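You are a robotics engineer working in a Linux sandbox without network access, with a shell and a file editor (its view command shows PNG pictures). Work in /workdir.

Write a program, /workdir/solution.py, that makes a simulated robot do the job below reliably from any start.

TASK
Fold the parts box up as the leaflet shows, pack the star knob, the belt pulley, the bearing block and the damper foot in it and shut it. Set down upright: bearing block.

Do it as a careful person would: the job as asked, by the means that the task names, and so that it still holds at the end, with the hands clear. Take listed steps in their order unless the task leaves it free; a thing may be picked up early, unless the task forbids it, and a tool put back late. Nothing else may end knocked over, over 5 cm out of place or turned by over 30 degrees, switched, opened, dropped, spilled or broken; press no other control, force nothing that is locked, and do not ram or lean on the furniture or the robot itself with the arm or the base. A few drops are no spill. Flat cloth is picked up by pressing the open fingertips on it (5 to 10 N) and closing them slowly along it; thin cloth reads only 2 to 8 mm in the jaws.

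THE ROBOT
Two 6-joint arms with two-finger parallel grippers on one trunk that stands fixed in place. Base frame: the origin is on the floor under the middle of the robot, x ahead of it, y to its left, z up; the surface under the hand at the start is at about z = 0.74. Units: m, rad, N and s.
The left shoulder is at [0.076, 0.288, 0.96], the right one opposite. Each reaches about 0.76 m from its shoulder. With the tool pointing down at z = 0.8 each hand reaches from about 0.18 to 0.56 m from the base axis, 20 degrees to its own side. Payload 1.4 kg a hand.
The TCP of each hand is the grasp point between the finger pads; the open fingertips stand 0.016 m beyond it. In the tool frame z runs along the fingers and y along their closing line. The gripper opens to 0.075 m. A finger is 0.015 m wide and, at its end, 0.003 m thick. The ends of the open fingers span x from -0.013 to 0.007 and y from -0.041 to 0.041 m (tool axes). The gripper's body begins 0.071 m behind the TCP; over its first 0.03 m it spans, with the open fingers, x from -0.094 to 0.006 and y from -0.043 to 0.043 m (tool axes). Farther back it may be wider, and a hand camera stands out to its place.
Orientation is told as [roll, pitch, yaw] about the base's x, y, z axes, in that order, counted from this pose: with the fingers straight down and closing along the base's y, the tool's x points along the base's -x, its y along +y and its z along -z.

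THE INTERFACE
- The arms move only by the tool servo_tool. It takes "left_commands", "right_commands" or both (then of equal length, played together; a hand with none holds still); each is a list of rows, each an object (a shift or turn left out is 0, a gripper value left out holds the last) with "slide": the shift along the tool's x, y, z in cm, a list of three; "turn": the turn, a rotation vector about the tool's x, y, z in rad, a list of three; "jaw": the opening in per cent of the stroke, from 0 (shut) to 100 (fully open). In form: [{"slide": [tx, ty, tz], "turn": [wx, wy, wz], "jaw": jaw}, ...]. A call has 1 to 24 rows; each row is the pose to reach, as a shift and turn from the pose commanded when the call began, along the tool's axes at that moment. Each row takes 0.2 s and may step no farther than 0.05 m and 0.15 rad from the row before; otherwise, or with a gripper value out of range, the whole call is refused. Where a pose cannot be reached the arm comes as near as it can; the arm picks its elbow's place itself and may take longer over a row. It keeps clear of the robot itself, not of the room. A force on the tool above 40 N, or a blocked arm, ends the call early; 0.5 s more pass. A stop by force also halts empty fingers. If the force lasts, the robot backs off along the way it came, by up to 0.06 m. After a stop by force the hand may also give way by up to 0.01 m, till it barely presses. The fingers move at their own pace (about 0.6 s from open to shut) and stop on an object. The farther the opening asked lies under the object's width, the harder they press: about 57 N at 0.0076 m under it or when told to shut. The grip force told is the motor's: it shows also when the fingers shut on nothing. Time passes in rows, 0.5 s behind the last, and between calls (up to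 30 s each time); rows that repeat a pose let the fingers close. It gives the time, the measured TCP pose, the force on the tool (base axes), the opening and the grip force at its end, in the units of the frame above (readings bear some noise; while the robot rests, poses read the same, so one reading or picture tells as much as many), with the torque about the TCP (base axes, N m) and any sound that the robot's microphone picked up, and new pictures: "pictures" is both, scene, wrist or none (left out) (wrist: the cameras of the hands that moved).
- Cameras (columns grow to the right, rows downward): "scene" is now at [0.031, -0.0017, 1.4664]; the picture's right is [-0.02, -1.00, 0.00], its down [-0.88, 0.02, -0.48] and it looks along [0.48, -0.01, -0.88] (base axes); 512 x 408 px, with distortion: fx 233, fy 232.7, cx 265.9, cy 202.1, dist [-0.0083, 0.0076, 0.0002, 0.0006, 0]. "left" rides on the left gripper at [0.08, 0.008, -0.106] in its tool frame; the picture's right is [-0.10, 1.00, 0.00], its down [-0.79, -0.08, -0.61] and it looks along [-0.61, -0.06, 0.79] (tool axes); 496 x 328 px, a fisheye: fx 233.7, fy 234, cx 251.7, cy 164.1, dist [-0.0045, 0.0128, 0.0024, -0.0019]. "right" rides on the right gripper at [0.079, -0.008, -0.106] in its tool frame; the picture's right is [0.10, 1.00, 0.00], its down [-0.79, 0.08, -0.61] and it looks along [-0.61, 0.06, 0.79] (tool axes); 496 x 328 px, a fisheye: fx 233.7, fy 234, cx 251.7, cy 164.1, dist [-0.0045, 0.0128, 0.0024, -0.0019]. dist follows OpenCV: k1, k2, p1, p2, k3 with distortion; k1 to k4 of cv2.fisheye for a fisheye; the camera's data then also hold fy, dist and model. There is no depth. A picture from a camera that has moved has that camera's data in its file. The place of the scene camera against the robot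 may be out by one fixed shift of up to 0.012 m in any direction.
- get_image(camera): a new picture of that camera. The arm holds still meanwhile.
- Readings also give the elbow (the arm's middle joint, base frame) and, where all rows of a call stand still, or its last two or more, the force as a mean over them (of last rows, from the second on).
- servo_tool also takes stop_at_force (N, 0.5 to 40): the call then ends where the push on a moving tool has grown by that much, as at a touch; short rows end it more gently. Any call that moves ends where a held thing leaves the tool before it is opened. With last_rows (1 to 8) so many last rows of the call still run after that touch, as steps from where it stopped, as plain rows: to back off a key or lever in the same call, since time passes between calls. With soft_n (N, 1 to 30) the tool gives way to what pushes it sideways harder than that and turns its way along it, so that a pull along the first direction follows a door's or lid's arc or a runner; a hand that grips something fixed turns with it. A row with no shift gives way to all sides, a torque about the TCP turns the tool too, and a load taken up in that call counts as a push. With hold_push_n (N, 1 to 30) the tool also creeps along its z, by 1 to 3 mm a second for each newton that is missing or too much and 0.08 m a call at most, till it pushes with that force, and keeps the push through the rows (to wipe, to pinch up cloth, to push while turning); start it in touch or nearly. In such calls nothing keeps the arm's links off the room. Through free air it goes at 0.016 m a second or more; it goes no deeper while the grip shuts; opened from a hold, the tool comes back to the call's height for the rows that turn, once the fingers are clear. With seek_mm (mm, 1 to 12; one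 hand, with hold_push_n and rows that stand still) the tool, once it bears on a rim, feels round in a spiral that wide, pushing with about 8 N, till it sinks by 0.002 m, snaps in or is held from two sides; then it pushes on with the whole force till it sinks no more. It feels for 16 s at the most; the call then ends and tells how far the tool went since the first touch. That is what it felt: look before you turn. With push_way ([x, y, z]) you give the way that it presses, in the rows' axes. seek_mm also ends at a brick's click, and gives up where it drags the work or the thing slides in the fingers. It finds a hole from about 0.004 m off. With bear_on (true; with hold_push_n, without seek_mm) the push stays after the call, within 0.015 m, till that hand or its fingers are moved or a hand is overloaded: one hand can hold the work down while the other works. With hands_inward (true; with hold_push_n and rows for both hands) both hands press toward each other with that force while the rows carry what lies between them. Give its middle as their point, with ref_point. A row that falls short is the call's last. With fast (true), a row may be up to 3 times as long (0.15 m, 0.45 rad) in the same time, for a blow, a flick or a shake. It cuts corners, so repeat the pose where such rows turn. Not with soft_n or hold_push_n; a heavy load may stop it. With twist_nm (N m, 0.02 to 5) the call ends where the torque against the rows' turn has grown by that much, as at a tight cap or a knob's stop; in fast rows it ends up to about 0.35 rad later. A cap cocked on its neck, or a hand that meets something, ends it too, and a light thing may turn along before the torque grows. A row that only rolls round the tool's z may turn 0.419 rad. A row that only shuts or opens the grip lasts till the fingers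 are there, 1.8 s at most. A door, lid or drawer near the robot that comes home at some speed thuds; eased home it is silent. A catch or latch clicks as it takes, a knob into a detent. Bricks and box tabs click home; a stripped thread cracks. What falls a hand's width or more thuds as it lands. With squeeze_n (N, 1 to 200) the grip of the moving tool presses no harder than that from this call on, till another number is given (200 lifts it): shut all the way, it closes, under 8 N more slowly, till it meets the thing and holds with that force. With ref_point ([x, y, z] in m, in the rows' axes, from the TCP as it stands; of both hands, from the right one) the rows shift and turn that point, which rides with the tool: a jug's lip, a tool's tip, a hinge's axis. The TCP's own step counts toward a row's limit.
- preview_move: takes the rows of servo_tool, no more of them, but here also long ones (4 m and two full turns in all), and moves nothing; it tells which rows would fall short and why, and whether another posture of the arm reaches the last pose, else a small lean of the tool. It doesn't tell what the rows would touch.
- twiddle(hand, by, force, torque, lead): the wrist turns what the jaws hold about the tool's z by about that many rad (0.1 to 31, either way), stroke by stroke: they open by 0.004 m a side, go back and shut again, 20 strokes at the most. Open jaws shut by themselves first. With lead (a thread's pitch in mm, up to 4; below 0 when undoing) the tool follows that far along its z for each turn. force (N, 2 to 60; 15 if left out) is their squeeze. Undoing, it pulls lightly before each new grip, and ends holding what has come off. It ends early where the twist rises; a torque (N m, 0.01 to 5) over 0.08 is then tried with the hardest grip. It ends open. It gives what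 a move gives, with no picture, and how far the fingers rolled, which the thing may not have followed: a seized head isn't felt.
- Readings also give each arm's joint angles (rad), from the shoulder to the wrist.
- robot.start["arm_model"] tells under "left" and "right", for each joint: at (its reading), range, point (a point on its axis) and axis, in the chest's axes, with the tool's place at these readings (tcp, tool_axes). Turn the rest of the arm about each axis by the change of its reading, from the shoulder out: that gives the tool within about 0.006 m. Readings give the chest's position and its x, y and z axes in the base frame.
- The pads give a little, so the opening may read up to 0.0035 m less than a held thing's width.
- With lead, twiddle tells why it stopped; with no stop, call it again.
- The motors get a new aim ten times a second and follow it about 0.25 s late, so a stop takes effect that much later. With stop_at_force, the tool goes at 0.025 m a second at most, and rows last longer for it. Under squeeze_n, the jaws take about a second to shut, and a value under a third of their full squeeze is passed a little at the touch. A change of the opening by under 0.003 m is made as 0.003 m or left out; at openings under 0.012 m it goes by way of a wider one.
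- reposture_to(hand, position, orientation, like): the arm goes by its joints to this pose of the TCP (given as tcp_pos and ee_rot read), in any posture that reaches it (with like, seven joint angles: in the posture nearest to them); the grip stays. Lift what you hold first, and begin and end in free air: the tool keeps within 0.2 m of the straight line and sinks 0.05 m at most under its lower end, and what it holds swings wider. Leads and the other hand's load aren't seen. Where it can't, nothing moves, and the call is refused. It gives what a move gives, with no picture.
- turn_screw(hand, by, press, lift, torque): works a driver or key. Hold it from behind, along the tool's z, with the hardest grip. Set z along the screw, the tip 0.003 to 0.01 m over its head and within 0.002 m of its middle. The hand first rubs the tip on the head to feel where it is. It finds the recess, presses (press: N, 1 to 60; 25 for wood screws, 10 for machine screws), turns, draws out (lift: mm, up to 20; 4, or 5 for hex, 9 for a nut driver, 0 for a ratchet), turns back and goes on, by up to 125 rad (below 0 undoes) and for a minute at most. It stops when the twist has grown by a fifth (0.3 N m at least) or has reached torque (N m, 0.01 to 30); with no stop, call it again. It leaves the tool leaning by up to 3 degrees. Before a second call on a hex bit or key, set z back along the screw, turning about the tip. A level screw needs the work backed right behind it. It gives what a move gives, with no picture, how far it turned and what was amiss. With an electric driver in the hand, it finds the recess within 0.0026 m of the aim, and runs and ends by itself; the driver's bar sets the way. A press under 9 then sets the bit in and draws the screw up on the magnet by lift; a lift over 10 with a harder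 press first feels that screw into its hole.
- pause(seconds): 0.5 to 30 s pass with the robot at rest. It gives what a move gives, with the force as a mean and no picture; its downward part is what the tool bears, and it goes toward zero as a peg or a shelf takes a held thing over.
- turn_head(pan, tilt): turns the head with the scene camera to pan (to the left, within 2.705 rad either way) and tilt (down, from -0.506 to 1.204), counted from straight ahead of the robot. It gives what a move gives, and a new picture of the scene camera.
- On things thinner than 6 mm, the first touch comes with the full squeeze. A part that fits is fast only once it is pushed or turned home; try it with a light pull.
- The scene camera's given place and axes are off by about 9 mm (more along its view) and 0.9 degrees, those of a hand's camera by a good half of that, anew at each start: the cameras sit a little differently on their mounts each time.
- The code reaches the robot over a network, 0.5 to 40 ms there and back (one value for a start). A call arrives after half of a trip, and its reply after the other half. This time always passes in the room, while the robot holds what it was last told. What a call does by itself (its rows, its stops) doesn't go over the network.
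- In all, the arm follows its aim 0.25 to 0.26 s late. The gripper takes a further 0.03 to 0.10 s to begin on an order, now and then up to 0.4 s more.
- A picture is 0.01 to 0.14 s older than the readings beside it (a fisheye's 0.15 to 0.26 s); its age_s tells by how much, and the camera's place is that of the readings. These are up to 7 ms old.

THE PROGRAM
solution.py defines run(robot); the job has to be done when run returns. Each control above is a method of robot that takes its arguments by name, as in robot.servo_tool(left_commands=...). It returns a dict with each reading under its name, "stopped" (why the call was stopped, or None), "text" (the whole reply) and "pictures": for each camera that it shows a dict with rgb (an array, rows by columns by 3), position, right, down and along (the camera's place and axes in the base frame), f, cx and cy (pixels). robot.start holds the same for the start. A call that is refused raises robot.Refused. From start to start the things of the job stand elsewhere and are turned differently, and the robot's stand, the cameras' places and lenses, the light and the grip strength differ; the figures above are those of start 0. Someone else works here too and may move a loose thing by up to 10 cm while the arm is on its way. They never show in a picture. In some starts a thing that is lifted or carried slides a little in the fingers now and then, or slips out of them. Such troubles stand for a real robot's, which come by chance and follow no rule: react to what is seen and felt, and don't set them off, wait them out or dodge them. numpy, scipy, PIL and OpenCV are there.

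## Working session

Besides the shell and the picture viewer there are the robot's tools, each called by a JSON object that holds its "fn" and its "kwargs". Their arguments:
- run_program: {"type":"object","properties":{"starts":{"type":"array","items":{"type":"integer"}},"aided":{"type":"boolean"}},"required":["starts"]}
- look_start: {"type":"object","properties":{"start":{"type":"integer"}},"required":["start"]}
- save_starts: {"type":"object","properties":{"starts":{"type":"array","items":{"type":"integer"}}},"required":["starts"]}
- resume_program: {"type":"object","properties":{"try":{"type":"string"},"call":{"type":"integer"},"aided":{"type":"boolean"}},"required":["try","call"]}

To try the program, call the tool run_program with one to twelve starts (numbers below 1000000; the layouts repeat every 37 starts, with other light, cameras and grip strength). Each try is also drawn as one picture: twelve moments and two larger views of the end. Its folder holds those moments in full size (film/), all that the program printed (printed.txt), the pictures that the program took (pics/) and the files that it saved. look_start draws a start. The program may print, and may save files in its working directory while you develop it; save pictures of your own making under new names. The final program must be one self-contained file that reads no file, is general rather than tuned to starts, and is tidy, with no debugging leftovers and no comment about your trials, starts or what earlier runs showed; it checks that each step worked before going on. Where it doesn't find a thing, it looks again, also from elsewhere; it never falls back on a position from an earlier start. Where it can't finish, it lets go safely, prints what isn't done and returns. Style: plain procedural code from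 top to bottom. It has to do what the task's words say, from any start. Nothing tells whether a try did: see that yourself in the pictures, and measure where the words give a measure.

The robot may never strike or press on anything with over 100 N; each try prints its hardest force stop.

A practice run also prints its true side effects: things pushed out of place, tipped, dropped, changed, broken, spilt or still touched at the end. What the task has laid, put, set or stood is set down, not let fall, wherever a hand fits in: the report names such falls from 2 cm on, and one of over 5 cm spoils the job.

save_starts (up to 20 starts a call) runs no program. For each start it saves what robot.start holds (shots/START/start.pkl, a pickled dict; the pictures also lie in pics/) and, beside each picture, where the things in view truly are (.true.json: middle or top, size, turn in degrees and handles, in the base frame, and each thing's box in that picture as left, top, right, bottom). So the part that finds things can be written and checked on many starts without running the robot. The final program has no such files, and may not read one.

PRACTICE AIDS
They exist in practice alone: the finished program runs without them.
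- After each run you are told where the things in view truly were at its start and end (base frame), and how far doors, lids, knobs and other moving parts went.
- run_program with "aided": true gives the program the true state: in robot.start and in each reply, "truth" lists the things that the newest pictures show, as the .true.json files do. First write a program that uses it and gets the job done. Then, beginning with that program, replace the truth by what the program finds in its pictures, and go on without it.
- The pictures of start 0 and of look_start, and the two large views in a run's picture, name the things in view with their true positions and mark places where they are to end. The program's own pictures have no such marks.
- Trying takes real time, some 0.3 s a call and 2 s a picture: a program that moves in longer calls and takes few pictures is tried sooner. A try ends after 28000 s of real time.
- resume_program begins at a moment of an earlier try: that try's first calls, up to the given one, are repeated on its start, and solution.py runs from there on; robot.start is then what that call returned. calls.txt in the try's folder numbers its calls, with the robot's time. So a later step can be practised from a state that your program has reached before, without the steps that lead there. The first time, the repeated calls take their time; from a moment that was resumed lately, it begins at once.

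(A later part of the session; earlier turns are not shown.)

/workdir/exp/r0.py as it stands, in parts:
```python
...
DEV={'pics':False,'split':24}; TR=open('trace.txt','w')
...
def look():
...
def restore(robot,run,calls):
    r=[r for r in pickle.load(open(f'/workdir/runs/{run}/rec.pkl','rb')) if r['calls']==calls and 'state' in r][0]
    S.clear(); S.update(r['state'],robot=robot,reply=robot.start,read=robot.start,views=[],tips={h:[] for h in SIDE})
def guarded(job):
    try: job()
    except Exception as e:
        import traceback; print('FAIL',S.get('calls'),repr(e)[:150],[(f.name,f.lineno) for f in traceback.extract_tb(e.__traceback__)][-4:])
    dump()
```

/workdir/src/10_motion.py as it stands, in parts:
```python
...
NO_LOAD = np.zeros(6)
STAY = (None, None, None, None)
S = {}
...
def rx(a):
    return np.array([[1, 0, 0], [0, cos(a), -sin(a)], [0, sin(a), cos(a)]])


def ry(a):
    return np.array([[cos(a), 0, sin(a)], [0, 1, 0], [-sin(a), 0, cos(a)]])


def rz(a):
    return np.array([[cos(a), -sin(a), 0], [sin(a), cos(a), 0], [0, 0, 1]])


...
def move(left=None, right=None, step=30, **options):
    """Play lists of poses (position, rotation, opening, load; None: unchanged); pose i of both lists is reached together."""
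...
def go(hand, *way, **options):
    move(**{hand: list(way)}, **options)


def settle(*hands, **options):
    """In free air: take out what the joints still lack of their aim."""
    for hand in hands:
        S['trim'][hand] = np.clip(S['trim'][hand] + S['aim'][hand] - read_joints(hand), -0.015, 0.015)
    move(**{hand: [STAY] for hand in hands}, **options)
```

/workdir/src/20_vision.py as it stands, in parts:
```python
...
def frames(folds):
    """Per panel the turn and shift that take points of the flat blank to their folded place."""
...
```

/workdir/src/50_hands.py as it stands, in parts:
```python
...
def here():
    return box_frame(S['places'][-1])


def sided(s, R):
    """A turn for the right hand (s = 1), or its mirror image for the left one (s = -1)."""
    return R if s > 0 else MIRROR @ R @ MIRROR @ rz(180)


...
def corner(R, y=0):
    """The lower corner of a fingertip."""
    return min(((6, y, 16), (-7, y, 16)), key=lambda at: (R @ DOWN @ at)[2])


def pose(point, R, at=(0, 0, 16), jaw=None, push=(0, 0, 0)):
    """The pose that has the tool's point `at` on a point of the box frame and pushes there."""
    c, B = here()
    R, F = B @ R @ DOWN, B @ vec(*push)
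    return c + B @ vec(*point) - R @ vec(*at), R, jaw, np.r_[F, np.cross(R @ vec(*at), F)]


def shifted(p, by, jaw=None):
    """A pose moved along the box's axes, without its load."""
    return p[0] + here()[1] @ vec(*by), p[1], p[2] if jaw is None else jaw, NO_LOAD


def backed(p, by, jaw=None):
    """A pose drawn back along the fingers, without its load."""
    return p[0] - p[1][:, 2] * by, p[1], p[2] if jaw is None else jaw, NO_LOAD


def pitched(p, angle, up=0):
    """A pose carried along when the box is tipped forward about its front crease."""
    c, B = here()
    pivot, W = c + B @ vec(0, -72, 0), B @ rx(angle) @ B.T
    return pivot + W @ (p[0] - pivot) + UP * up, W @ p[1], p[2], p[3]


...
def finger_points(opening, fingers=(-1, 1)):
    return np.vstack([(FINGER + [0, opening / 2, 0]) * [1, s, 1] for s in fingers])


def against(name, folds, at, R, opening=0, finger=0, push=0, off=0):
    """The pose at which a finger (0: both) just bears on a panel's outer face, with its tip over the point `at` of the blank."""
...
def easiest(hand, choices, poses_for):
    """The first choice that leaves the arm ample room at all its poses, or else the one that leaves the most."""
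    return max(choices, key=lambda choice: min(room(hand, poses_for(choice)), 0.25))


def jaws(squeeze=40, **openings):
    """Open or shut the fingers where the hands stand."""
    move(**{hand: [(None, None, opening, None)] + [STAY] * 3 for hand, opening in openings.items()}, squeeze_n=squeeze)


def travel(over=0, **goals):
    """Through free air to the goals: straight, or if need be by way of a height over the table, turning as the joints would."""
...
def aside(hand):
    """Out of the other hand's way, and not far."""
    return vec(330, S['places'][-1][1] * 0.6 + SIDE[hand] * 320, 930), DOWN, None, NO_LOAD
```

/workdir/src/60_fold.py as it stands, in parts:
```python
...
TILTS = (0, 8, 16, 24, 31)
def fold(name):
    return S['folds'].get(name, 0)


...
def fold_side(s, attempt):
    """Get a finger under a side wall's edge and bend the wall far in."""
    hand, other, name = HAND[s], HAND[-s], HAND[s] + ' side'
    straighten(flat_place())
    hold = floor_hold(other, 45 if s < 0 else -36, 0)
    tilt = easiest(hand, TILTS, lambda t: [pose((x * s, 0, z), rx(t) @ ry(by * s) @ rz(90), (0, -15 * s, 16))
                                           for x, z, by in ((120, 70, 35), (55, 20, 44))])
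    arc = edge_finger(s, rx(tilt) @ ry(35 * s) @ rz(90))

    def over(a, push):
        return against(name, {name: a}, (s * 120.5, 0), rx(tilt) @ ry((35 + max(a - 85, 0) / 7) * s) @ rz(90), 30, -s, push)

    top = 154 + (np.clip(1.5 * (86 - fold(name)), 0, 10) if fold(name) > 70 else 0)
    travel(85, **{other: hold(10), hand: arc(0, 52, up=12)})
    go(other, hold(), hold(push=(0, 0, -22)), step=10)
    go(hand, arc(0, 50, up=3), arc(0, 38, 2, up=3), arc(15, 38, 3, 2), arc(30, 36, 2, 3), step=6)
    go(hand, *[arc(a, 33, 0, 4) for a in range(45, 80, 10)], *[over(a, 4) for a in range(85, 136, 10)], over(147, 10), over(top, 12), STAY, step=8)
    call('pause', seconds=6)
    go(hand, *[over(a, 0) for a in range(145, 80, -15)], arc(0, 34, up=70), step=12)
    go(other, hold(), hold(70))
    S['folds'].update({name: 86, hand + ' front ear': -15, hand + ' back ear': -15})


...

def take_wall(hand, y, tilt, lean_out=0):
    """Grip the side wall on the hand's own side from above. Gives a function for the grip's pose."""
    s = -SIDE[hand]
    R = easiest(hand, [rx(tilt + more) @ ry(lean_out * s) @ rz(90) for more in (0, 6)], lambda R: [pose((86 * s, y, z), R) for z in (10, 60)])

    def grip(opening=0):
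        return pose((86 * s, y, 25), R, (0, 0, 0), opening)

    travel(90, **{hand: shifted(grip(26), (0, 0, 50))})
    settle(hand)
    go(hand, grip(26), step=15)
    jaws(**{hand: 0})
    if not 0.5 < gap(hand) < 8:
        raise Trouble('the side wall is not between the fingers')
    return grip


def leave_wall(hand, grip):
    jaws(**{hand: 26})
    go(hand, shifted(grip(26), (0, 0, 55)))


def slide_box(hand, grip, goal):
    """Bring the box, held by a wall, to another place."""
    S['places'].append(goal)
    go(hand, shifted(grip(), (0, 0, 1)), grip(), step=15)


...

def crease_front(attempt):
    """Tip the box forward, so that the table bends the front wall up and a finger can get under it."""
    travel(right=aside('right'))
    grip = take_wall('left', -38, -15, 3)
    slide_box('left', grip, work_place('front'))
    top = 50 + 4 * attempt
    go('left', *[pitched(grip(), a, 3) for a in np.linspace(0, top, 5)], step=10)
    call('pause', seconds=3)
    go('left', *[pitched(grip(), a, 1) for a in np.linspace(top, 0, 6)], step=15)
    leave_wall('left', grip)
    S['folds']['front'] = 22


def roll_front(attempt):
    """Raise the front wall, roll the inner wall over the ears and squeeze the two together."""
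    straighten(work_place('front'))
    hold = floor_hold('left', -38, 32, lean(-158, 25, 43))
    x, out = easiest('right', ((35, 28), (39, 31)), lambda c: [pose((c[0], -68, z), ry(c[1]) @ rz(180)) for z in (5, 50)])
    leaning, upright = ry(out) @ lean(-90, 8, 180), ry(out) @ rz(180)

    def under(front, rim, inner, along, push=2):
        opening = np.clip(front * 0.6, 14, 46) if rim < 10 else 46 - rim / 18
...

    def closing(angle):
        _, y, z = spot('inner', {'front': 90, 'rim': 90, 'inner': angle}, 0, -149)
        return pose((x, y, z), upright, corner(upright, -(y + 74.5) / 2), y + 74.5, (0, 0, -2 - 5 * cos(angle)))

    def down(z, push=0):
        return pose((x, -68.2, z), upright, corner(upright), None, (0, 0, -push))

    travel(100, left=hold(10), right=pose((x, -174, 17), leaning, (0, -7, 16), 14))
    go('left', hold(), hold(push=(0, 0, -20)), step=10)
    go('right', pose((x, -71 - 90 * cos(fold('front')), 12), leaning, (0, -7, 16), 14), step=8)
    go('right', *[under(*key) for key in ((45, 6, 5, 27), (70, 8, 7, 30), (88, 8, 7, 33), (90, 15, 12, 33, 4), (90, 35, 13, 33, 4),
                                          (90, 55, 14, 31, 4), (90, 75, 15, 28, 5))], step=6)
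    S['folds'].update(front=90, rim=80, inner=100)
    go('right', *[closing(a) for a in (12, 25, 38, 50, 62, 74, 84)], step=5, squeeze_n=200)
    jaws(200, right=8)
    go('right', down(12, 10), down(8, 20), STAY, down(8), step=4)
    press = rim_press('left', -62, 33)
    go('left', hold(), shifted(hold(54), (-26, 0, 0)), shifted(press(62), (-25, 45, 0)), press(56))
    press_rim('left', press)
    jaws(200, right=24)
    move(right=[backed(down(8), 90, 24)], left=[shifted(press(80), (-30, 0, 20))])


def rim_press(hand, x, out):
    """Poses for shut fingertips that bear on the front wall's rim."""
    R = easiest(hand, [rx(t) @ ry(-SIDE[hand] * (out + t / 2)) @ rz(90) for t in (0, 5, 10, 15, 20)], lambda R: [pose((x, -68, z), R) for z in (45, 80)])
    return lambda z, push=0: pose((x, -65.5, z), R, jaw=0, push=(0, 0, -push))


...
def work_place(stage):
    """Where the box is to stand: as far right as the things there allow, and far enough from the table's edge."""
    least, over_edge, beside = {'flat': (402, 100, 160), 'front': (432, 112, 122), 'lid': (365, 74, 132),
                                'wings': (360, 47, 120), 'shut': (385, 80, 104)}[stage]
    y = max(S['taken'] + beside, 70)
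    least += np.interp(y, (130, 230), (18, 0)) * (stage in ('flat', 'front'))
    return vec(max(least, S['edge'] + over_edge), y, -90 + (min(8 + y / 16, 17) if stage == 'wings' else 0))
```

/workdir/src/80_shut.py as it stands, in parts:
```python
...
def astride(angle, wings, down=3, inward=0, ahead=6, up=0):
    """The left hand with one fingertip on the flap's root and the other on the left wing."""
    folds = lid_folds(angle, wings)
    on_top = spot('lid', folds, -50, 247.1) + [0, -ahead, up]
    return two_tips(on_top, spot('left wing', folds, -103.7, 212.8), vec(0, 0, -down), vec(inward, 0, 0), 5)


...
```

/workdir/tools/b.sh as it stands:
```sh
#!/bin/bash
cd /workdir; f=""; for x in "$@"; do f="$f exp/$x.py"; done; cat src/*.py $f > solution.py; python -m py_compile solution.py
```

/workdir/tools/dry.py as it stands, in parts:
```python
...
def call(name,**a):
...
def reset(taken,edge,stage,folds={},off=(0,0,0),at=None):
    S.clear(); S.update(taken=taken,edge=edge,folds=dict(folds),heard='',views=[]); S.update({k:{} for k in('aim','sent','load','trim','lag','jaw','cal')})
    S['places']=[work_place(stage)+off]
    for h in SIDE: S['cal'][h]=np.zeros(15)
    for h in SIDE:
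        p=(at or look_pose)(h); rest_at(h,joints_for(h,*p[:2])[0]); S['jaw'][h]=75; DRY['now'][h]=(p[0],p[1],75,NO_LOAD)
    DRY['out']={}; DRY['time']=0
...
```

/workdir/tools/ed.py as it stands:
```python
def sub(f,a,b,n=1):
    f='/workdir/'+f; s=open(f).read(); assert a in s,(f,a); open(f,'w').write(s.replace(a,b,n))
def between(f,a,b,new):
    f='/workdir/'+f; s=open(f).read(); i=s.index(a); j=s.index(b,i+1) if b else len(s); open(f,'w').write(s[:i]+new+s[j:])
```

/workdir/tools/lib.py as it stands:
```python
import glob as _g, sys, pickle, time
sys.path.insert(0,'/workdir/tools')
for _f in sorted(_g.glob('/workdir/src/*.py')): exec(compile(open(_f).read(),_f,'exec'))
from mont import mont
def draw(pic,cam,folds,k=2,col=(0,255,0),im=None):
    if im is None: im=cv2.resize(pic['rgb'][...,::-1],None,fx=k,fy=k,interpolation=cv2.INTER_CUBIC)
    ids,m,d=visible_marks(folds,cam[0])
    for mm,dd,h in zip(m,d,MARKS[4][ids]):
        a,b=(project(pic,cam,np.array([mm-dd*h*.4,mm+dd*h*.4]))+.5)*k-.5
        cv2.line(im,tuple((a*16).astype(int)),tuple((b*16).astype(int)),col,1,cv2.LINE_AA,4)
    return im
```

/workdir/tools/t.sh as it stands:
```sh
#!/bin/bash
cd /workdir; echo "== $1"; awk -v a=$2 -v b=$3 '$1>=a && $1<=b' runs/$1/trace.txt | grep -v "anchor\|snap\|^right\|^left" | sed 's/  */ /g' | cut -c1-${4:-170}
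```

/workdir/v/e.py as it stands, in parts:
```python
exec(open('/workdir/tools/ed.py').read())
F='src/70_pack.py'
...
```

```bash
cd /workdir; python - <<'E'
exec(open('/workdir/tools/ed.py').read())
between('src/60_fold.py',"def crease_front(attempt):","def roll_front(",'''def nudge_right_side():
    """Push the right side wall fully upright, so that its ear lies below the rim."""
    def at_angle(R, a, off=0):
        return against('right side', {'right side': a}, (121, -30), R, 0, 0, 0, off)

    R = easiest('right', [rx(t) @ ry(32) @ rz(90) for t in TILTS], lambda R: [shifted(at_angle(R, 75, 8), (0, 0, z)) for z in (0, 50)])
    travel(85, right=at_angle(R, 75, 8))
    go('right', at_angle(R, 88), at_angle(R, 97), STAY, at_angle(R, 75, 8), shifted(at_angle(R, 75, 8), (15, 0, 50)), step=6)


def crease_front(attempt):
    """Tip the box forward, so that the table bends the front wall up and a finger can get under it."""
    travel(right=aside('right'))
    grip = take_wall('left', -38, -15)
    slide_box('left', grip, work_place('front'))
    if fold('front') < 15:
        top = 50 + 4 * attempt
        go('left', *[pitched(grip(), a, 3) for a in np.linspace(0, top, 5)], step=10)
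        call('pause', seconds=3)
        go('left', *[pitched(grip(), a, 1) for a in np.linspace(top, 0, 6)], step=15)
        S['folds']['front'] = 22
    nudge_right_side()
    leave_wall('left', grip)


''')
between('src/60_fold.py',"    jaws(200, right=8)\n","def rim_press(",'''    jaws(200, right=8)
    press = rim_press('left', -62, 33)
    go('left', hold(), shifted(hold(54), (-26, 0, 0)), shifted(press(62), (-25, 45, 0)), press(56))
    settle('left')
    go('left', press(49), press(47, 10), press(46, 22), step=10)
    for opening in (13, 6, 10.5) * 3:
        if S['heard'].count('click') < 2:
            jaws(200, right=opening)
    jaws(200, right=24)
    go('left', press(46, 28), STAY, STAY)
    move(right=[down(18), backed(down(18), 80, 24)], left=[press(47), shifted(press(80), (-30, 0, 20))])


''')
sub('src/60_fold.py',"def take_wall(hand, y, tilt, lean_out=0):","def take_wall(hand, y, tilt):")
sub('src/60_fold.py',"rx(tilt + more) @ ry(lean_out * s) @ rz(90)","rx(tilt + more) @ rz(90)")
E
cat > exp/s2.py <<'E'
def run(robot):
    restore(robot,'082_start26',117); DEV['split']=6
    guarded(lambda:(crease_front(0),look(),roll_front(0),look()))
E
tools/b.sh r0 s2; python tools/dry.py crease roll
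```

```text
crease 30s 
roll 43s arms@200 -150:7 -100:7 -45:8 0:8 39:8 60:8 | rplate@189 108:5 105:5 | rreach@195 108:8
```

{"fn": "resume_program", "kwargs": {"try": "082_start26", "call": 117, "aided": true}}

```text
start 26: the program ran to its end; ended at 392 s after 61 calls; force stops 0; side effects: none; picture: runs/084_start26/film.png
truly, at the start (base frame, m): parts box middle [0.417, 0.265, 0.741], turned -94.0 degrees; star knob middle [0.544, 0.052, 0.756], turned 179.0 degrees; parts box inside top [0.419, 0.265, 0.743], turned -94.0 degrees; belt pulley middle [0.472, 0.053, 0.755], turned 179.0 degrees; bearing block middle [0.542, -0.046, 0.758], turned -91.0 degrees; damper foot middle [0.47, -0.045, 0.756], turned 179.0 degrees; parts box front wall middle [0.324, 0.272, 0.741], turned to -0.0 degrees (shut 90.0, open 0.0); parts box wall top middle [0.3, 0.273, 0.741], turned to -0.0 degrees (shut 90.0, open 0.0); parts box inner wall middle [0.275, 0.275, 0.741], turned to -0.0 degrees (shut 90.0, open 0.0); parts box right front ear middle [0.315, 0.164, 0.741], turned to -0.0 degrees (shut 90.0, open 0.0); parts box right side middle [0.41, 0.157, 0.741], turned to 0.0 degrees (shut 90.0, open 0.0); parts box left front ear middle [0.33, 0.379, 0.741], turned to -0.0 degrees (shut 90.0, open 0.0); blue t-shirt middle [0.488, -0.249, 0.777], its own corners (two of the hem, then the upper outer ends) [[0.464, -0.278, 0.745], [0.475, -0.219, 0.745], [0.458, -0.16, 0.745], [0.534, -0.295, 0.745]], the middle of its top edge [0.502, -0.222, 0.804], 19% lying open; parts box left side middle [0.425, 0.373, 0.741], turned to 0.0 degrees (shut 90.0, open 0.0); shirt basket middle [0.48, -0.24, 0.77], turned -90.0 degrees; parts box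 back wall middle [0.511, 0.258, 0.741], turned to -0.0 degrees (shut 90.0, open 0.0)
truly, at the end (base frame, m): parts box middle [0.424, 0.188, 0.749], turned -82.0 degrees; star knob middle [0.544, 0.052, 0.756], turned 179.0 degrees; parts box inside top [0.425, 0.189, 0.75], turned -82.0 degrees; belt pulley middle [0.472, 0.053, 0.755], turned 179.0 degrees; bearing block middle [0.542, -0.046, 0.758], turned -91.0 degrees; damper foot middle [0.47, -0.045, 0.756], turned 179.0 degrees; parts box inner wall middle [0.344, 0.182, 0.801], turned to 38.7 degrees (shut 90.0, open 0.0); parts box right front ear middle [0.362, 0.12, 0.777], turned to 86.0 degrees (shut 90.0, open 0.0); parts box right side middle [0.435, 0.103, 0.777], turned to 85.2 degrees (shut 90.0, open 0.0); parts box wall top middle [0.327, 0.178, 0.785], turned to 53.7 degrees (shut 90.0, open 0.0); parts box front wall middle [0.339, 0.178, 0.765], turned to 51.6 degrees (shut 90.0, open 0.0); parts box left side middle [0.412, 0.277, 0.763], turned to 86.0 degrees (shut 90.0, open 0.0); parts box left front ear middle [0.345, 0.241, 0.767], turned to 84.4 degrees (shut 90.0, open 0.0); parts box left back ear middle [0.502, 0.295, 0.763], turned to -12.7 degrees (shut 90.0, open 0.0); parts box right back ear middle [0.527, 0.111, 0.777], turned to -10.5 degrees (shut 90.0, open 0.0); parts box back wall middle [0.516, 0.201, 0.749], turned to 0.3 degrees (shut 90.0, open 0.0)
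truly, parts that move: parts box front wall turns from 90 (shut) to 0 (open) degrees: -0 at the start, -0 to 90.9 on the way, 51.6 at the end; parts box wall top turns from 90 (shut) to 0 (open) degrees: -0 at the start, -0 to 98.1 on the way, 53.7 at the end; parts box inner wall turns from 90 (shut) to 0 (open) degrees: -0 at the start, -0 to 68.3 on the way, 38.7 at the end; parts box right front ear turns from 90 (shut) to 0 (open) degrees: -0 at the start, -26.6 to 146.5 on the way, 86 at the end; parts box right side turns from 90 (shut) to 0 (open) degrees: 0 at the start, 0 to 145.6 on the way, 85.2 at the end; parts box left front ear turns from 90 (shut) to 0 (open) degrees: -0 at the start, -28.9 to 143.9 on the way, 84.4 at the end; parts box left side turns from 90 (shut) to 0 (open) degrees: 0 at the start, 0 to 146.8 on the way, 86 at the end; parts box back wall turns from 90 (shut) to 0 (open) degrees: -0 at the start, -0.8 to 10.6 on the way, 0.3 at the end
142:RS85 LFE84 FW22; 178:FW52 WT54 IW39 d[ -8 -35   7];
```

```bash
cd /workdir; tools/t.sh 084_start26 125 195 | grep -v "travel"
```

```text
== 084_start26
125 jaws<take_wall:11 L[-86,-42,10] e0,0,-1 F0,1,-0 g2 LS90 LW1 
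126 slide_box:3 L[-86,-42,10] e0,-1,0 F-1,-3,0 g2 
127 crease_front:7 L[-86,-52,26] e0,0,1 F1,2,2 g2 FW24 WT5 IW3 box d1,-14,0 t31 
128 crease_front:7 L[-86,-60,32] e0,1,1 F1,2,2 g2 LFE86 FW44 box d1,-29,0 t50 
129 crease_front:8 box d1,-29,0 t50 
130 crease_front:9 L[-86,-49,22] e0,-1,1 F0,-2,-0 g2 LS88 LFE84 FW24 WT1 box d0,-10,1 t24 
131 crease_front:9 L[-86,-42,11] e1,-1,1 F0,-4,0 g2 FW22 t1 
135 nudge_right_side:7 R[91,-30,35] e0,1,-0 F-2,3,-1 g0 RS86 t1 
136 nudge_right_side:7 R[112,-30,48] e0,1,0 F-2,2,-2 g0 t1 
137 nudge_right_side:7 R[122,-30,82] e-1,0,1 F-2,1,-2 g0 t1 
138 jaws<leave_wall:1 L[-86,-42,11] e0,-1,0 F1,-2,1 g26 LS86 
139 leave_wall:2 L[-86,-42,65] e-1,-1,3 F1,4,0 g26 
147 roll_front:19 L[-34,36,5] e2,0,-3 F-1,0,21 g0 
148 roll_front:20 R[38,-161,11] e0,-7,-1 F4,-4,2 g14 FW20 IW1 
149 roll_front:21 R[38,-151,43] e0,-3,1 F-3,-1,-1 g25 FW39 WT5 IW4 
150 roll_front:21 R[38,-127,68] e0,1,1 F4,-4,-1 g38 FW60 WT8 IW7 
151 roll_front:21 R[37,-97,81] e0,-1,-0 F3,-4,-1 g44 RFE88 LFE88 FW80 
152 roll_front:21 R[37,-69,74] e1,-3,-0 F1,-4,5 g44 LS84 RFE94 LFE94 FW91 WT24 IW13 
153 roll_front:21 R[38,-58,48] e0,0,-1 F0,1,5 g42 LS86 RFE98 LFE98 WT75 
154 roll_front:24 R[34,-58,32] e2,2,-1 F1,1,6 g33 RS91 LS91 RFE93 LFE93 WT98 IW25 
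155 roll_front:24 R[34,-67,20] e1,3,7 F2,2,10 g17 RFE90 LFE90 WT96 IW59 
156 jaws<roll_front:25 R[34,-67,20] e1,3,7 F8,-4,9 g16 WT95 IW62 
157 roll_front:27 L[-64,29,57] e0,2,1 F1,-2,0 g0 WT93 IW65 
158 roll_front:27 L[-84,-14,61] e-1,1,-0 F0,2,-0 g0 box d0,2,0 
159 roll_front:27 L[-62,-66,56] e1,1,1 F-1,3,-2 g0 box d-1,2,0 
160 settle<roll_front:28 L[-62,-66,56] e1,-1,1 F0,2,-1 g0 box d-1,2,0 
161 roll_front:29 L[-62,-65,46] e-1,0,-3 F-6,3,21 g0 box d-1,2,0 
162 jaws<roll_front:32 R[34,-67,20] e0,3,7 F1,0,11 g16 box d-1,2,0 
163 jaws<roll_front:32 R[34,-67,20] e1,4,7 F6,-4,10 g16 box d-1,2,0 
164 jaws<roll_front:32 R[34,-67,20] e1,4,7 F6,-5,9 g16 box d-1,2,0 
165 jaws<roll_front:32 R[34,-67,20] e0,3,7 F1,0,10 g16 box d-1,2,0 
166 jaws<roll_front:32 R[34,-67,20] e0,3,7 F7,-5,10 g16 IW67 box d-1,2,0 
167 jaws<roll_front:32 R[34,-67,20] e0,3,7 F7,-5,9 g16 box d-1,2,0 
168 jaws<roll_front:32 R[34,-67,20] e0,3,7 F1,1,11 g16 box d-1,2,0 
169 jaws<roll_front:32 R[34,-67,20] e0,3,7 F1,1,11 g15 box d-1,2,0 
170 jaws<roll_front:32 R[34,-67,20] e0,5,9 F3,-2,-0 g15 WT91 box d-1,2,0 
171 jaws<roll_front:33 R[34,-67,20] e0,6,9 F1,0,1 g24 FW89 WT93 IW52 box d0,2,0 
172 roll_front:34 L[-62,-65,46] e-1,-2,-3 F-4,1,25 g0 IW50 box d0,2,0 
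173 roll_front:35 L[-82,-65,82] e-1,-1,-0 F0,0,-1 g0 R[61,-68,67] e-1,3,1 F-4,3,-1 g24 FW87 WT86 IW54 BW2 box d21,-12,5 t8 
174 roll_front:35 L[-92,-66,100] e-1,-2,-0 F0,0,-2 g0 R[75,-68,90] e0,3,0 F-4,4,-1 g24 RS89 WT84 box d34,-17,6 t12 
```

```bash
cd /workdir; python - <<'E'
exec(open('/workdir/tools/ed.py').read())
between('src/60_fold.py',"    def closing(angle):","    travel(100, left=hold(10), right=pose((x, -174",'''    def astride(opening, z, push=0):
        return pose((x, -74, z), upright, corner(upright, opening / 2), opening, (0, 0, -push))

''')
between('src/60_fold.py',"    go('right', *[closing(a)","def rim_press(",'''    go('right', astride(37, 40, 7), astride(35, 31, 7), astride(33, 22, 6), astride(31, 12, 5), astride(30, 3.5, 4), STAY, step=5, squeeze_n=200)
    go('right', astride(20, 3.5, 2), astride(10, 3.5, 2), step=3)
    jaws(200, right=6)
    press = rim_press('left', -62, 33)
    go('left', hold(), shifted(hold(54), (-26, 0, 0)), shifted(press(62), (-25, 45, 0)), press(56))
    settle('left')
    go('left', press(49), press(47, 10), press(46, 22), step=10)
    for opening in (10.5, 13, 6) * 3:
        if S['heard'].count('click') < 2:
            jaws(200, right=opening)
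    wide = 24 if 'click' in S['heard'] else 50
    move(right=[(*astride(10, 5)[:2], wide, NO_LOAD)] + [STAY] * 3, left=[press(46, 28)])
    move(right=[backed(astride(10, 5), 90, wide)], left=[STAY])
    go('left', press(47), shifted(press(80), (-30, 0, 20)))


''')
sub('src/60_fold.py',"top = 154 +","top = 156 +")
E
tools/b.sh r0 s2; python tools/dry.py roll
```

```text
roll 45s arms@195 -150:8 -100:8 -45:8 0:8 39:8 60:8 | rplate@185 108:5 105:5 | rreach@191 108:8 | rtray@191 108:9 105:9
```

{"fn": "resume_program", "kwargs": {"try": "082_start26", "call": 117, "aided": true}}

```text
start 26: the program ran to its end; ended at 384 s after 57 calls; force stops 0; side effects: none; picture: runs/085_start26/film.png
truly, at the start (base frame, m): parts box middle [0.417, 0.265, 0.741], turned -94.0 degrees; star knob middle [0.544, 0.052, 0.756], turned 179.0 degrees; parts box inside top [0.419, 0.265, 0.743], turned -94.0 degrees; belt pulley middle [0.472, 0.053, 0.755], turned 179.0 degrees; bearing block middle [0.542, -0.046, 0.758], turned -91.0 degrees; damper foot middle [0.47, -0.045, 0.756], turned 179.0 degrees; parts box front wall middle [0.324, 0.272, 0.741], turned to -0.0 degrees (shut 90.0, open 0.0); parts box wall top middle [0.3, 0.273, 0.741], turned to -0.0 degrees (shut 90.0, open 0.0); parts box inner wall middle [0.275, 0.275, 0.741], turned to -0.0 degrees (shut 90.0, open 0.0); parts box right front ear middle [0.315, 0.164, 0.741], turned to -0.0 degrees (shut 90.0, open 0.0); parts box right side middle [0.41, 0.157, 0.741], turned to 0.0 degrees (shut 90.0, open 0.0); parts box left front ear middle [0.33, 0.379, 0.741], turned to -0.0 degrees (shut 90.0, open 0.0); blue t-shirt middle [0.488, -0.249, 0.777], its own corners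 (two of the hem, then the upper outer ends) [[0.464, -0.278, 0.745], [0.475, -0.219, 0.745], [0.458, -0.16, 0.745], [0.534, -0.295, 0.745]], the middle of its top edge [0.502, -0.222, 0.804], 19% lying open; parts box left side middle [0.425, 0.373, 0.741], turned to 0.0 degrees (shut 90.0, open 0.0); shirt basket middle [0.48, -0.24, 0.77], turned -90.0 degrees; parts box back wall middle [0.511, 0.258, 0.741], turned to -0.0 degrees (shut 90.0, open 0.0)
truly, at the end (base frame, m): parts box middle [0.433, 0.221, 0.742], turned -90.0 degrees; star knob middle [0.544, 0.052, 0.756], turned 179.0 degrees; parts box inside top [0.435, 0.221, 0.743], turned -90.0 degrees; belt pulley middle [0.472, 0.053, 0.755], turned 179.0 degrees; bearing block middle [0.542, -0.046, 0.758], turned -91.0 degrees; damper foot middle [0.47, -0.045, 0.756], turned 179.0 degrees; parts box right side middle [0.434, 0.135, 0.763], turned to 89.1 degrees (shut 90.0, open 0.0); parts box wall top middle [0.365, 0.221, 0.785], turned to 90.1 degrees (shut 90.0, open 0.0); parts box left side middle [0.433, 0.308, 0.763], turned to 89.1 degrees (shut 90.0, open 0.0); parts box front wall middle [0.361, 0.221, 0.763], turned to 89.3 degrees (shut 90.0, open 0.0); parts box left back ear middle [0.525, 0.314, 0.763], turned to -12.7 degrees (shut 90.0, open 0.0); parts box right back ear middle [0.526, 0.131, 0.763], turned to -10.5 degrees (shut 90.0, open 0.0); parts box back wall middle [0.527, 0.222, 0.742], turned to -0.1 degrees (shut 90.0, open 0.0); order tray middle [0.507, 0.002, 0.747], turned 179.0 degrees; parts box left lid wing middle [0.617, 0.321, 0.742], turned to 1.4 degrees (shut 90.0, open 0.0); parts box lid middle [0.615, 0.223, 0.741], turned to 0.0 degrees (shut 90.0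, open 0.0)
truly, parts that move: parts box front wall turns from 90 (shut) to 0 (open) degrees: -0 at the start, -0 to 90.9 on the way, 89.3 at the end; parts box wall top turns from 90 (shut) to 0 (open) degrees: -0 at the start, -0 to 98.3 on the way, 90.1 at the end; parts box inner wall turns from 90 (shut) to 0 (open) degrees: -0 at the start, -0 to 103.1 on the way, 89 at the end; parts box right front ear turns from 90 (shut) to 0 (open) degrees: -0 at the start, -0 to 98.3 on the way, 89.5 at the end; parts box right side turns from 90 (shut) to 0 (open) degrees: 0 at the start, 0 to 90.5 on the way, 89.1 at the end; parts box left front ear turns from 90 (shut) to 0 (open) degrees: -0 at the start, -0 to 98.3 on the way, 89.5 at the end; parts box left side turns from 90 (shut) to 0 (open) degrees: 0 at the start, 0 to 90.4 on the way, 89.1 at the end; parts box back wall turns from 90 (shut) to 0 (open) degrees: -0 at the start, -0.8 to -0 on the way, -0.1 at the end
142:RS85 LFE84 FW22; 174:RS89 LFE90 FW89 WT90 IW89;
```

```bash
cd /workdir; tools/t.sh 085_start26 151 195 | grep -v "travel"; tools/t.sh 082_start22 140 149;  tools/t.sh 082_start10 151 160
```

```text
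== 085_start26
151 roll_front:17 R[37,-97,81] e0,-1,-0 F4,-4,-0 g44 RFE88 LFE88 FW81 
152 roll_front:17 R[37,-69,74] e1,-3,0 F4,-6,4 g44 LS84 RFE94 LFE94 FW91 WT24 IW12 
153 roll_front:17 R[38,-58,48] e-1,0,-1 F4,-2,5 g42 LS87 RFE98 LFE98 WT76 
154 roll_front:20 R[34,-58,25] e0,1,-1 F0,1,6 g32 RS90 LS90 RFE92 LFE92 WT98 IW35 
155 roll_front:20 R[34,-59,7] e-2,0,1 F3,-2,7 g28 RFE91 IW56 
156 roll_front:21 R[34,-69,7] e-3,2,1 F1,0,0 g13 RS88 LS88 LFE90 WT76 IW103 STOP stopped in row 4 (right hand): the held thing left the tool; the comma 
157 roll_front:21 L[-34,36,5] e1,0,-3 F0,2,19 g0 R[34,-69,7] e-2,2,1 F-1,0,0 g9 WT79 IW102 
158 jaws<roll_front:22 R[34,-69,7] e-2,2,1 F-1,0,-0 g9 
159 roll_front:24 L[-64,29,57] e1,-1,-4 F1,-3,0 g0 
160 roll_front:24 L[-84,-14,61] e0,-1,-2 F0,0,2 g0 
161 roll_front:24 L[-62,-65,56] e0,-1,-2 F-1,3,-1 g0 
162 settle<roll_front:25 L[-62,-66,56] e0,-1,-0 F0,0,-0 g0 
163 roll_front:26 L[-62,-65,46] e-1,0,-1 F-3,0,20 g0 
164 jaws<roll_front:29 R[34,-69,7] e0,1,0 F-3,2,1 g11 WT87 IW92 click, click 
165 roll_front:31 L[-62,-65,46] e-1,0,-3 F-1,0,23 g0 R[34,-69,8] e-1,0,4 F-1,0,1 g24 WT90 IW89 
166 roll_front:32 L[-62,-65,46] e-1,0,-3 F-3,0,25 g0 R[80,-69,85] e0,-1,0 F-4,3,-1 g24 box d2,0,0 
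167 roll_front:33 L[-82,-65,82] e0,1,1 F1,0,-1 g0 FW89 box d2,0,0 
168 roll_front:33 L[-92,-65,100] e0,-1,2 F0,1,-2 g0 box d2,0,0 
== 082_start22
141 travel<fold_front_ear:14 L[-28,31,11] e-2,-1,-0 F-1,0,1 g0 R[128,-102,83] e0,0,-0 F-3,2,-1 g0 
142 fold_front_ear:15 L[-28,31,4] e-2,-2,-2 F-4,2,17 g0 
143 travel<sweep_ear:3 R[128,-102,8] e1,-2,-2 F-1,0,2 g0 
144 sweep_ear:4 R[64,-38,33] e27,-19,-11 F1,-7,4 g0 RS113 RFE22 FW-8 WT3 IW4 BW2 t2 
145 sweep_ear:5 t2 
146 sweep_ear:6 R[51,-90,90] e-1,-1,0 F1,0,-2 g0 RS86 RFE5 FW0 WT0 IW1 BW0 
147 fold_front_ear:17 L[-28,31,71] e2,-1,1 F-1,-1,-1 g0 
148 travel<look:1 L[-65,-25,143] e-1,-2,-1 F0,1,-0 g75 R[73,-41,134] e1,-2,-2 F-3,2,-0 g74 
== 082_start10
152 travel<fold_front_ear:14 L[-125,-103,83] e-2,2,1 F-1,2,0 g0 R[28,30,13] e0,-2,-1 F4,-3,1 g0 
153 fold_front_ear:15 R[28,30,6] e4,-2,-5 F5,-4,19 g0 
154 travel<sweep_ear:3 L[-125,-103,8] e-4,4,0 F-1,1,1 g0 
155 sweep_ear:4 L[-64,-39,33] e-14,-20,-10 F-4,-7,11 g0 LS112 LFE20 FW-7 WT2 IW3 BW2 box d4,7,3 t2 
156 sweep_ear:5 box d4,8,3 t2 
157 sweep_ear:6 L[-52,-93,90] e-1,0,0 F0,1,-1 g0 LS85 LFE2 FW-0 WT0 IW1 BW0 box d5,8,3 
158 fold_front_ear:17 R[28,30,73] e-1,1,0 F0,0,-2 g0 box d4,7,3 
159 travel<look:1 L[-65,-24,143] e0,1,-0 F1,-3,-1 g75 R[73,-41,134] e0,-2,-1 F0,0,-2 g75 box d4,7,3 
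```

```bash
cd /workdir
cat > tools/d18.py <<'E'
import sys; sys.argv=['x']
exec(open('/workdir/tools/dry.py').read().split("if __name__")[0])
reset(0,192,'flat',F2); c,B=here(); s=1; name='right front ear'
for x0 in (96,100):
  for a in (-26,0,10,20,40,60,90):
    late, t = np.clip((a - 50) / 40, 0, 1), max(a, 0) / 150
    R = sided(s, rx(14 + 20 * t) @ ry(31 - 13 * t) @ rz(128 + 52 * t))
    p=against(name, {**S['folds'], name: a}, (s * (x0 + 20 * late), -116.2 + 10 * late), R, 0, 0, 0, 0)
    pts=(p[0]+finger_points(0)@p[1].T-c)@B
    Rp,tt=frames({**S['folds'],name:a})[name]; q=(pts-tt)@Rp; ok=(q[:,0]>90.3)&(q[:,0]<127.5)&(q[:,1]>-123.5)&(q[:,1]<-68)
    print(x0,a,np.round(pts[pts[:,2].argmin()],1),'contact',np.round(q[ok][q[ok][:,2].argmax()],1))
E
python tools/d18.py; tools/t.sh 082_start22 340 381; tools/t.sh 082_start10 350 377
```

```text
96 -26 [ 120.2 -110.2    5.4] contact [ 126.6 -103.4    0. ]
96 0 [ 104.5 -118.5    6.5] contact [ 126.6 -107.5    0.4]
96 10 [  97.7 -119.8    7. ] contact [ 126.7 -111.9    1.1]
96 20 [  89.3 -119.6    7.7] contact [ 126.6 -116.8    1.8]
96 40 [  72.9 -114.8    9.1] contact [ 126.3 -110.8    1.2]
96 60 [  57.4 -105.3   14.8] contact [ 125.6 -117.4    1.6]
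96 90 [ 55.  -76.4  29.9] contact [ 119.8 -111.6    0. ]
100 -26 [ 120.1 -110.4    9.4] contact [ 126.5 -104.5    0. ]
100 0 [ 103.9 -118.5   10.5] contact [ 126.5 -108.4    0.4]
100 10 [  96.9 -119.6   11.1] contact [ 126.5 -112.4    1.1]
100 20 [  88.5 -119.2   11.7] contact [ 126.4 -116.8    1.8]
100 40 [  72.3 -114.    13.1] contact [ 126.2 -111.4    1.2]
100 60 [  57.4 -104.8   18.8] contact [ 127.5 -117.2    1.6]
100 90 [ 55.2 -76.4  33.9] contact [ 123.8 -111.6    0. ]
== 082_start22
340 pack_part:10 L[41,27,15] e-1,1,-0 F0,-1,1 g29 
341 jaws<pack_part:15 L[41,27,15] e0,1,-1 F-2,-2,1 g39 
342 pack_part:16 L[41,27,81] e-1,1,-0 F1,0,-1 g39 
343 travel<look:1 L[-65,-25,143] e1,0,0 F0,1,-0 g75 R[73,-41,134] e-2,-1,-1 F2,-5,0 g75 
345 travel<straighten:4 R[366,-148,174] e1,-1,1 F1,2,1 g75 
346 travel<take_wall:8 L[-86,1,59] e0,0,1 F0,0,2 g26 
347 settle<take_wall:9 L[-86,1,59] e1,0,-1 F-1,-2,1 g26 
348 take_wall:10 L[-86,1,9] e-1,0,-2 F-1,-1,0 g26 
349 jaws<take_wall:11 L[-86,1,9] e-1,0,-2 F0,-1,1 g2 LBE87 
350 slide_box:3 L[-86,1,9] e-1,0,-1 F-1,-2,1 g2 LS90 box d-2,-1,0 
351 jaws<leave_wall:1 L[-86,1,9] e0,1,-1 F0,0,1 g26 box d-2,0,0 
352 leave_wall:2 L[-86,1,64] e0,2,-1 F0,0,-1 g26 box d-2,0,0 
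353 travel<look:1 L[-65,-24,143] e0,1,-1 F1,1,0 g75 R[65,-25,143] e0,0,1 F3,-3,-2 g75 box d-2,0,0 
355 travel<stand_lid:15 L[-126,179,9] e2,-2,2 F1,-7,4 g0 R[63,-68,69] e-1,-1,1 F0,0,1 g26 
356 settle<stand_lid:16 R[63,-68,69] e1,0,-1 F0,0,1 g26 
357 stand_lid:17 R[37,-68,32] e0,1,-1 F3,-1,0 g26 
358 jaws<stand_lid:18 R[37,-68,32] e-1,2,-1 F2,-2,0 g9 IW101 box d0,2,0 
359 stand_lid:21 L[-66,179,9] e-1,-2,-1 F-2,3,-1 g0 R[37,-68,32] e0,1,-2 F2,-1,6 g9 box d0,2,0 
360 settle<stand_lid:22 L[-66,179,9] e-1,3,3 F2,-3,1 g0 box d0,2,0 
361 stand_lid:25 L[-75,35,138] e-1,2,-2 F-1,4,-0 g60 LBE89 LID26 LW63 box d0,3,-1 
362 stand_lid:26 L[-75,9,144] e-1,2,-1 F-2,4,3 g60 RBE89 LID30 FL65 LW65 box d0,3,-1 
363 jaws<stand_lid:27 R[37,-68,32] e-1,2,-1 F0,0,-0 g26 WT78 box d0,3,-1 
364 stand_lid:28 R[164,-78,77] e0,2,1 F-2,2,-1 g0 box d0,3,-1 
365 wings_in:8 L[-73,1,138] e-2,2,-0 F1,-3,0 g63 R[77,26,121] e1,0,-1 F4,-3,-1 g49 BW89 LID32 FL68 LW63 box d1,4,-1 
366 settle<wings_in:9 R[77,26,121] e1,0,-1 F5,-3,-0 g49 box d1,4,-1 
367 wings_in:10 L[-65,-8,135] e-1,1,-2 F-2,-2,0 g59 R[68,13,112] e0,1,-0 F0,4,2 g34 BW91 LID37 FL59 LW94 RW99 box d-2,4,-1 
368 wings_in:12 L[-65,-36,96] e0,2,-0 F-4,3,-1 g59 R[69,-9,80] e0,1,0 F2,0,1 g34 LID60 box d0,2,-1 
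369 wings_in:13 L[-70,-38,91] e0,3,1 F0,2,-1 g65 R[74,-10,77] e0,0,-1 F-1,2,2 g42 LW88 RW88 box d0,-6,-4 
370 flap_in:10 L[-110,-88,121] e-1,1,1 F-2,2,-0 g0 R[75,46,53] e2,-2,-3 F2,-3,1 g50 box d0,-6,-4 
371 flap_in:12 L[0,-104,53] e2,4,1 F0,0,3 g0 box d0,-6,-4 
372 settle<flap_in:13 L[0,-104,53] e-1,-2,-1 F0,2,-1 g0 box d0,-6,-4 
373 flap_in:14 R[74,39,52] e5,-8,-8 F-3,4,1 g50 box d-2,-22,-9 
374 flap_in:15 L[0,-61,51] e0,9,4 F-1,-2,-0 g0 BW89 LID52 FL111 box d-5,-13,-14 
375 flap_in:16 R[75,35,43] e5,8,-8 F1,6,7 g50 BW91 LID50 FL114 box d-5,-13,-14 
376 flap_in:18 L[0,-99,73] e0,-1,0 F-1,3,-1 g0 FL64 box d-5,-20,-16 
377 flap_in:19 R[75,35,36] e1,6,-7 F2,1,14 g50 box d-5,-20,-16 
378 flap_in:20 LID48 box d-5,-20,-16 
379 flap_in:21 R[74,35,96] e-1,2,1 F1,0,-1 g50 box d-6,-21,-17 
380 travel<look:1 L[-65,-24,143] e-1,-4,1 F0,-3,-1 g75 R[65,-25,143] e0,4,-0 F3,-2,-1 g75 RBE87 LBE87 LID38 LW63 RW65 box d-69,-43,-52 
== 082_start10
351 travel<stand_lid:15 L[-126,179,10] e1,2,1 F1,-5,4 g0 R[63,-68,69] e-1,0,-0 F-1,0,2 g26 
352 settle<stand_lid:16 R[63,-68,69] e0,0,-1 F0,0,1 g26 
353 stand_lid:17 R[37,-68,32] e0,0,-0 F3,-3,1 g26 
354 jaws<stand_lid:18 R[37,-68,32] e-1,1,0 F-1,0,2 g9 
355 stand_lid:21 L[-66,179,10] e0,1,-2 F0,4,-2 g0 R[37,-68,32] e-1,0,-1 F0,0,7 g9 
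356 settle<stand_lid:22 L[-66,179,10] e1,0,-1 F-1,4,-1 g0 
357 stand_lid:25 L[-75,35,138] e-4,2,-3 F-2,5,-1 g60 LBE90 LID22 LW63 box d1,2,-1 t1 
358 stand_lid:26 L[-75,9,144] e-3,2,-2 F-2,3,2 g61 RBE90 LID26 FL70 
359 jaws<stand_lid:27 R[37,-68,32] e3,-2,-5 F1,0,2 g26 
360 stand_lid:28 R[164,-78,77] e0,1,-1 F-2,2,-1 g0 BW91 
361 wings_in:8 L[-73,1,138] e-2,0,-2 F1,-3,1 g61 R[77,26,121] e1,1,1 F4,-4,-0 g49 LID32 FL67 box d4,3,-2 
362 settle<wings_in:9 R[77,26,121] e1,-1,-3 F4,-3,-1 g49 box d4,3,-2 
363 wings_in:10 L[-65,-8,135] e-1,1,-2 F-2,-3,1 g59 R[68,13,112] e0,-4,1 F-1,2,2 g34 LID36 FL63 LW94 RW97 box d-1,-2,-3 
364 wings_in:12 L[-65,-36,96] e-1,1,-2 F-4,2,-2 g59 R[69,-9,80] e0,-4,1 F0,1,1 g34 LID59 LW97 box d0,-2,-3 
365 wings_in:13 L[-70,-38,91] e-1,1,-1 F-2,2,-1 g65 R[74,-10,77] e0,-1,-1 F1,-1,2 g43 LID61 LW88 RW88 box d1,-3,-3 
366 flap_in:10 L[-110,-88,121] e-1,0,0 F-2,3,-1 g16 R[75,46,53] e1,-3,-2 F3,-3,2 g50 box d1,-3,-3 
367 flap_in:12 L[0,-104,53] e1,0,0 F1,1,2 g1 box d1,-3,-3 
368 settle<flap_in:13 L[0,-104,53] e0,1,-1 F1,-2,0 g1 box d1,-3,-3 
369 flap_in:14 R[74,39,52] e5,-9,-6 F0,-1,2 g50 box d-1,-21,-8 
370 flap_in:15 L[0,-61,51] e0,11,4 F0,-5,1 g0 WT80 LID53 FL117 box d-1,-11,-13 
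371 flap_in:16 R[74,35,43] e4,10,-6 F3,4,9 g50 FL119 box d-1,-11,-13 
372 flap_in:18 L[0,-99,73] e-1,2,-0 F-1,2,0 g1 FL67 box d-1,-24,-14 
373 flap_in:19 R[75,35,36] e2,6,-7 F0,2,13 g50 box d-1,-24,-14 
374 flap_in:20 box d-1,-24,-14 
375 flap_in:21 R[75,35,96] e0,1,2 F-2,3,-1 g50 box d-2,-27,-15 
376 travel<look:1 L[-65,-24,143] e-1,-4,2 F0,-3,-1 g75 R[65,-25,143] e1,1,-0 F4,-4,-1 g75 LS90 RBE87 LBE87 BW55 LID38 LW63 RW64 box d-70,-51,-53 
```

```bash
cd /workdir; cat exp/m5.py | cut -c1-220; cat runs/070_start32/printed.txt | cut -c1-200 | tail -32
```

```text
def raise_up():
    g=lambda **k:front_grip(RH,42,**k)
    via('right',g(out=70,jaw=26)); go('right',g(out=40,jaw=26)); settle('right'); go('right',g(jaw=26),step=12)
    go('right',g(),STAY,STAY,STAY,squeeze_n=40); go('right',g(down=5)); log('held','right')
    p=lid_push(33,R0,-66,55,0,0,6); go('left',(None,None,0,None)); via('left',(p[0]+[0,60,0],*p[1:]))
    go('left',p,step=15); settle('left')
    ks=raise_keys()
    for a,b in ((0,6),(6,8),(8,9)):
        go('left',*ks[a:b],step=12,pictures='wrist'); log(b,'left','right')
    go('right',g(jaw=26),STAY,STAY); go('right',g(out=30,jaw=26),(g(out=30)[0]+[-10,-110,20],None,0,None),step=20,pictures='scene'); log('right off','left')
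def wings_in(w0=64):
    p=straddle(122,w0-15,off=8)
    move(left=[astride(118,w0-15),astride(122,w0-8)],right=[(p[0]+[10,-50,25],*p[1:]),p],step=20,pictures='scene'); settle('right'); log('at','left','right')
    def play(*ks): move(left=[astride(A,w,dl,F,4,up=up) for A,w,F,dl,up,dr,off in ks],right=[straddle(A,w-3,dr,F*.85,off) for A,w,F,dl,up,dr,off in ks],step=6,pictures='scene')
    play((122,w0,0,3,0,0,6),(122,80,2,3,0,0,4),(123,99,4.5,3,0,0,2),(125,99,4.5,2,0,1,0),(127,99,4.5,0,9,2,0)); log('wings','left','right')
    play((135,99,4.5,0,9,2,0),(143,99,4.5,0,9,2,0),(151,97,4,0,9,2,0)); log('entered','left','right')
    play((153,80,0,0,9,2.5,0),(154,70,0,0,9,2.5,0)); log('low','left','right')
def tuck_in():
    hold=lambda A,F,off=0,u=42:straddle(A,70,F,0,off,u,X=52,wide=1)
    RT=rx(15)@ry(-40); t=lambda Y,z,F=0:tuck(Y,z,RT,-5,F)
    p=aim('left'); move(left=[(p[0]+[0,20,25],None,None,np.zeros(6)),(p[0]+[-50,40,30],None,0,None)],right=[straddle(154,70,2.5,wide=1),hold(153,3,u=36)],step=12,pictures='scene'); log('right on','right')
    go('left',t(-105,85),t(-100,50),step=20); settle('left'); go('right',hold(158,8),step=5,pictures='scene'); log('left at','left','right')
    go('left',t(-80,49),t(-68,49,4),t(-57,48,6),step=5,pictures='scene'); log('tucked','left','right')
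    go('right',hold(164,11),hold(170,12),step=3,pictures='scene'); log('lower','left','right')
    go('left',t(-75,52),t(-95,70),step=8,pictures='scene'); log('off','right')
    go('right',hold(175,14),hold(180,22),STAY,step=4,pictures='scene'); log('shut','right')
    call('pause',seconds=6)
    go('right',hold(180,0),hold(180,0,60),step=10,pictures='scene'); log('free')
    call('pause',seconds=10); look(); log('later')
def run(robot):
    dev_start(robot,32); look(); S['lax']=True; S['mute']='RS LS RFE LFE RBE LBE FW WT IW'.split()
    raise_up(); b=S['places'][-1]
    if norm(tbox()[:2]-b[:2])>8: return
    wings_in()
    if norm(tbox()[:2]-b[:2])>12 or (ang('lid') or 0)<50: return
    tuck_in()
held r e[-0.1  0.2 -0.2] F[0 2 9] g9 [385 107 -88] BW39 RW66 
6 l e[-1.5  1.7 -2.6] F[-1  4 -1] g60 r e[ 0.   0.3 -0.2] F[ 2 -1  7] g9 [385 106 -89 z743 t1] LID21 FL64 LW72 RW66 
8 l e[-0.3  1.9 -0.9] F[-2  3  1] g60 r e[ 0.   0.3 -0.2] F[2 0 6] g9 [385 106 -89] LID20 FL67 LW72 RW66 
9 l e[ 0.2  0.6 -1.7] F[ 0 -1  2] g60 r e[ 0.   0.3 -0.1] F[0 0 6] g9 [385 106 -89] LID23 FL73 LW72 RW66 
right off l e[-0.2  0.8 -1.7] F[0 2 3] g60 [385 106 -89] LID23 FL73 LW72 RW66 
at l e[-0.9 -0.7 -1.3] F[-1  1  1] g60 r e[ 0.7  0.3 -0.2] F[-2  2  2] g49 [387 103 -89] BW91 LID30 FL73 LW72 RW68 
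wings l e[ 0.2 -2.2 -1.6] F[-2 -1  0] g59 r e[-1.8  0.2  0.8] F[-1  3  0] g34 [384 108 -91] BW91 LID36 FL65 LW101 RW99 
entered l e[ 1.3 -0.6 -0.6] F[-4  3 -2] g59 r e[-1.9 -0.9  2.6] F[2 0 2] g34 [384 107 -92] LID58 FL65 LW104 RW98 
low l e[0.2 1.9 0. ] F[0 0 0] g65 r e[-2.2 -1.8  1.5] F[ 1 -1  2] g41 [383 106 -92] LID62 FL65 LW89 RW87 
right on r e[ 0.6 -9.2 -0.7] F[ 2 -2  2] g50 [387 107 -91] BW89 LID70 FL64 LW89 RW87 
left at l e[-0.  -0.7 -0.9] F[ 0 -1 -1] g0 r e[  2.5 -10.2  -4.2] F[-3  4  2] g50 [384 104 -92] BW91 LID74 FL64 RW87 
tucked l e[0.1 7.3 3.4] F[-2 -4  1] g0 r e[ 1.6 -7.7 -3.4] F[-2  4  3] g50 [388 106 -95] BW90 LID74 FL105 RW87 
lower l e[-1.   5.1  2. ] F[ 0 -4 -1] g0 r e[ 2.4 -7.  -5.7] F[1 2 8] g51 [390 106 -96] BW89 LID85 FL93 RW87 
off r e[ 4.5 -9.5 -8.6] F[1 0 6] g51 [389 104 -96] BW90 LID88 FL92 RW88 
shut r e[  7.  -11.2  -8.4] F[ 3  1 19] g51 [388 102 -97] BW90 LID92 FL88 RW88 
free [388 103 -97] BW90 LID93 FL88 RW88 
later [388 103 -97] BW90 LID93 FL88 RW88 
```

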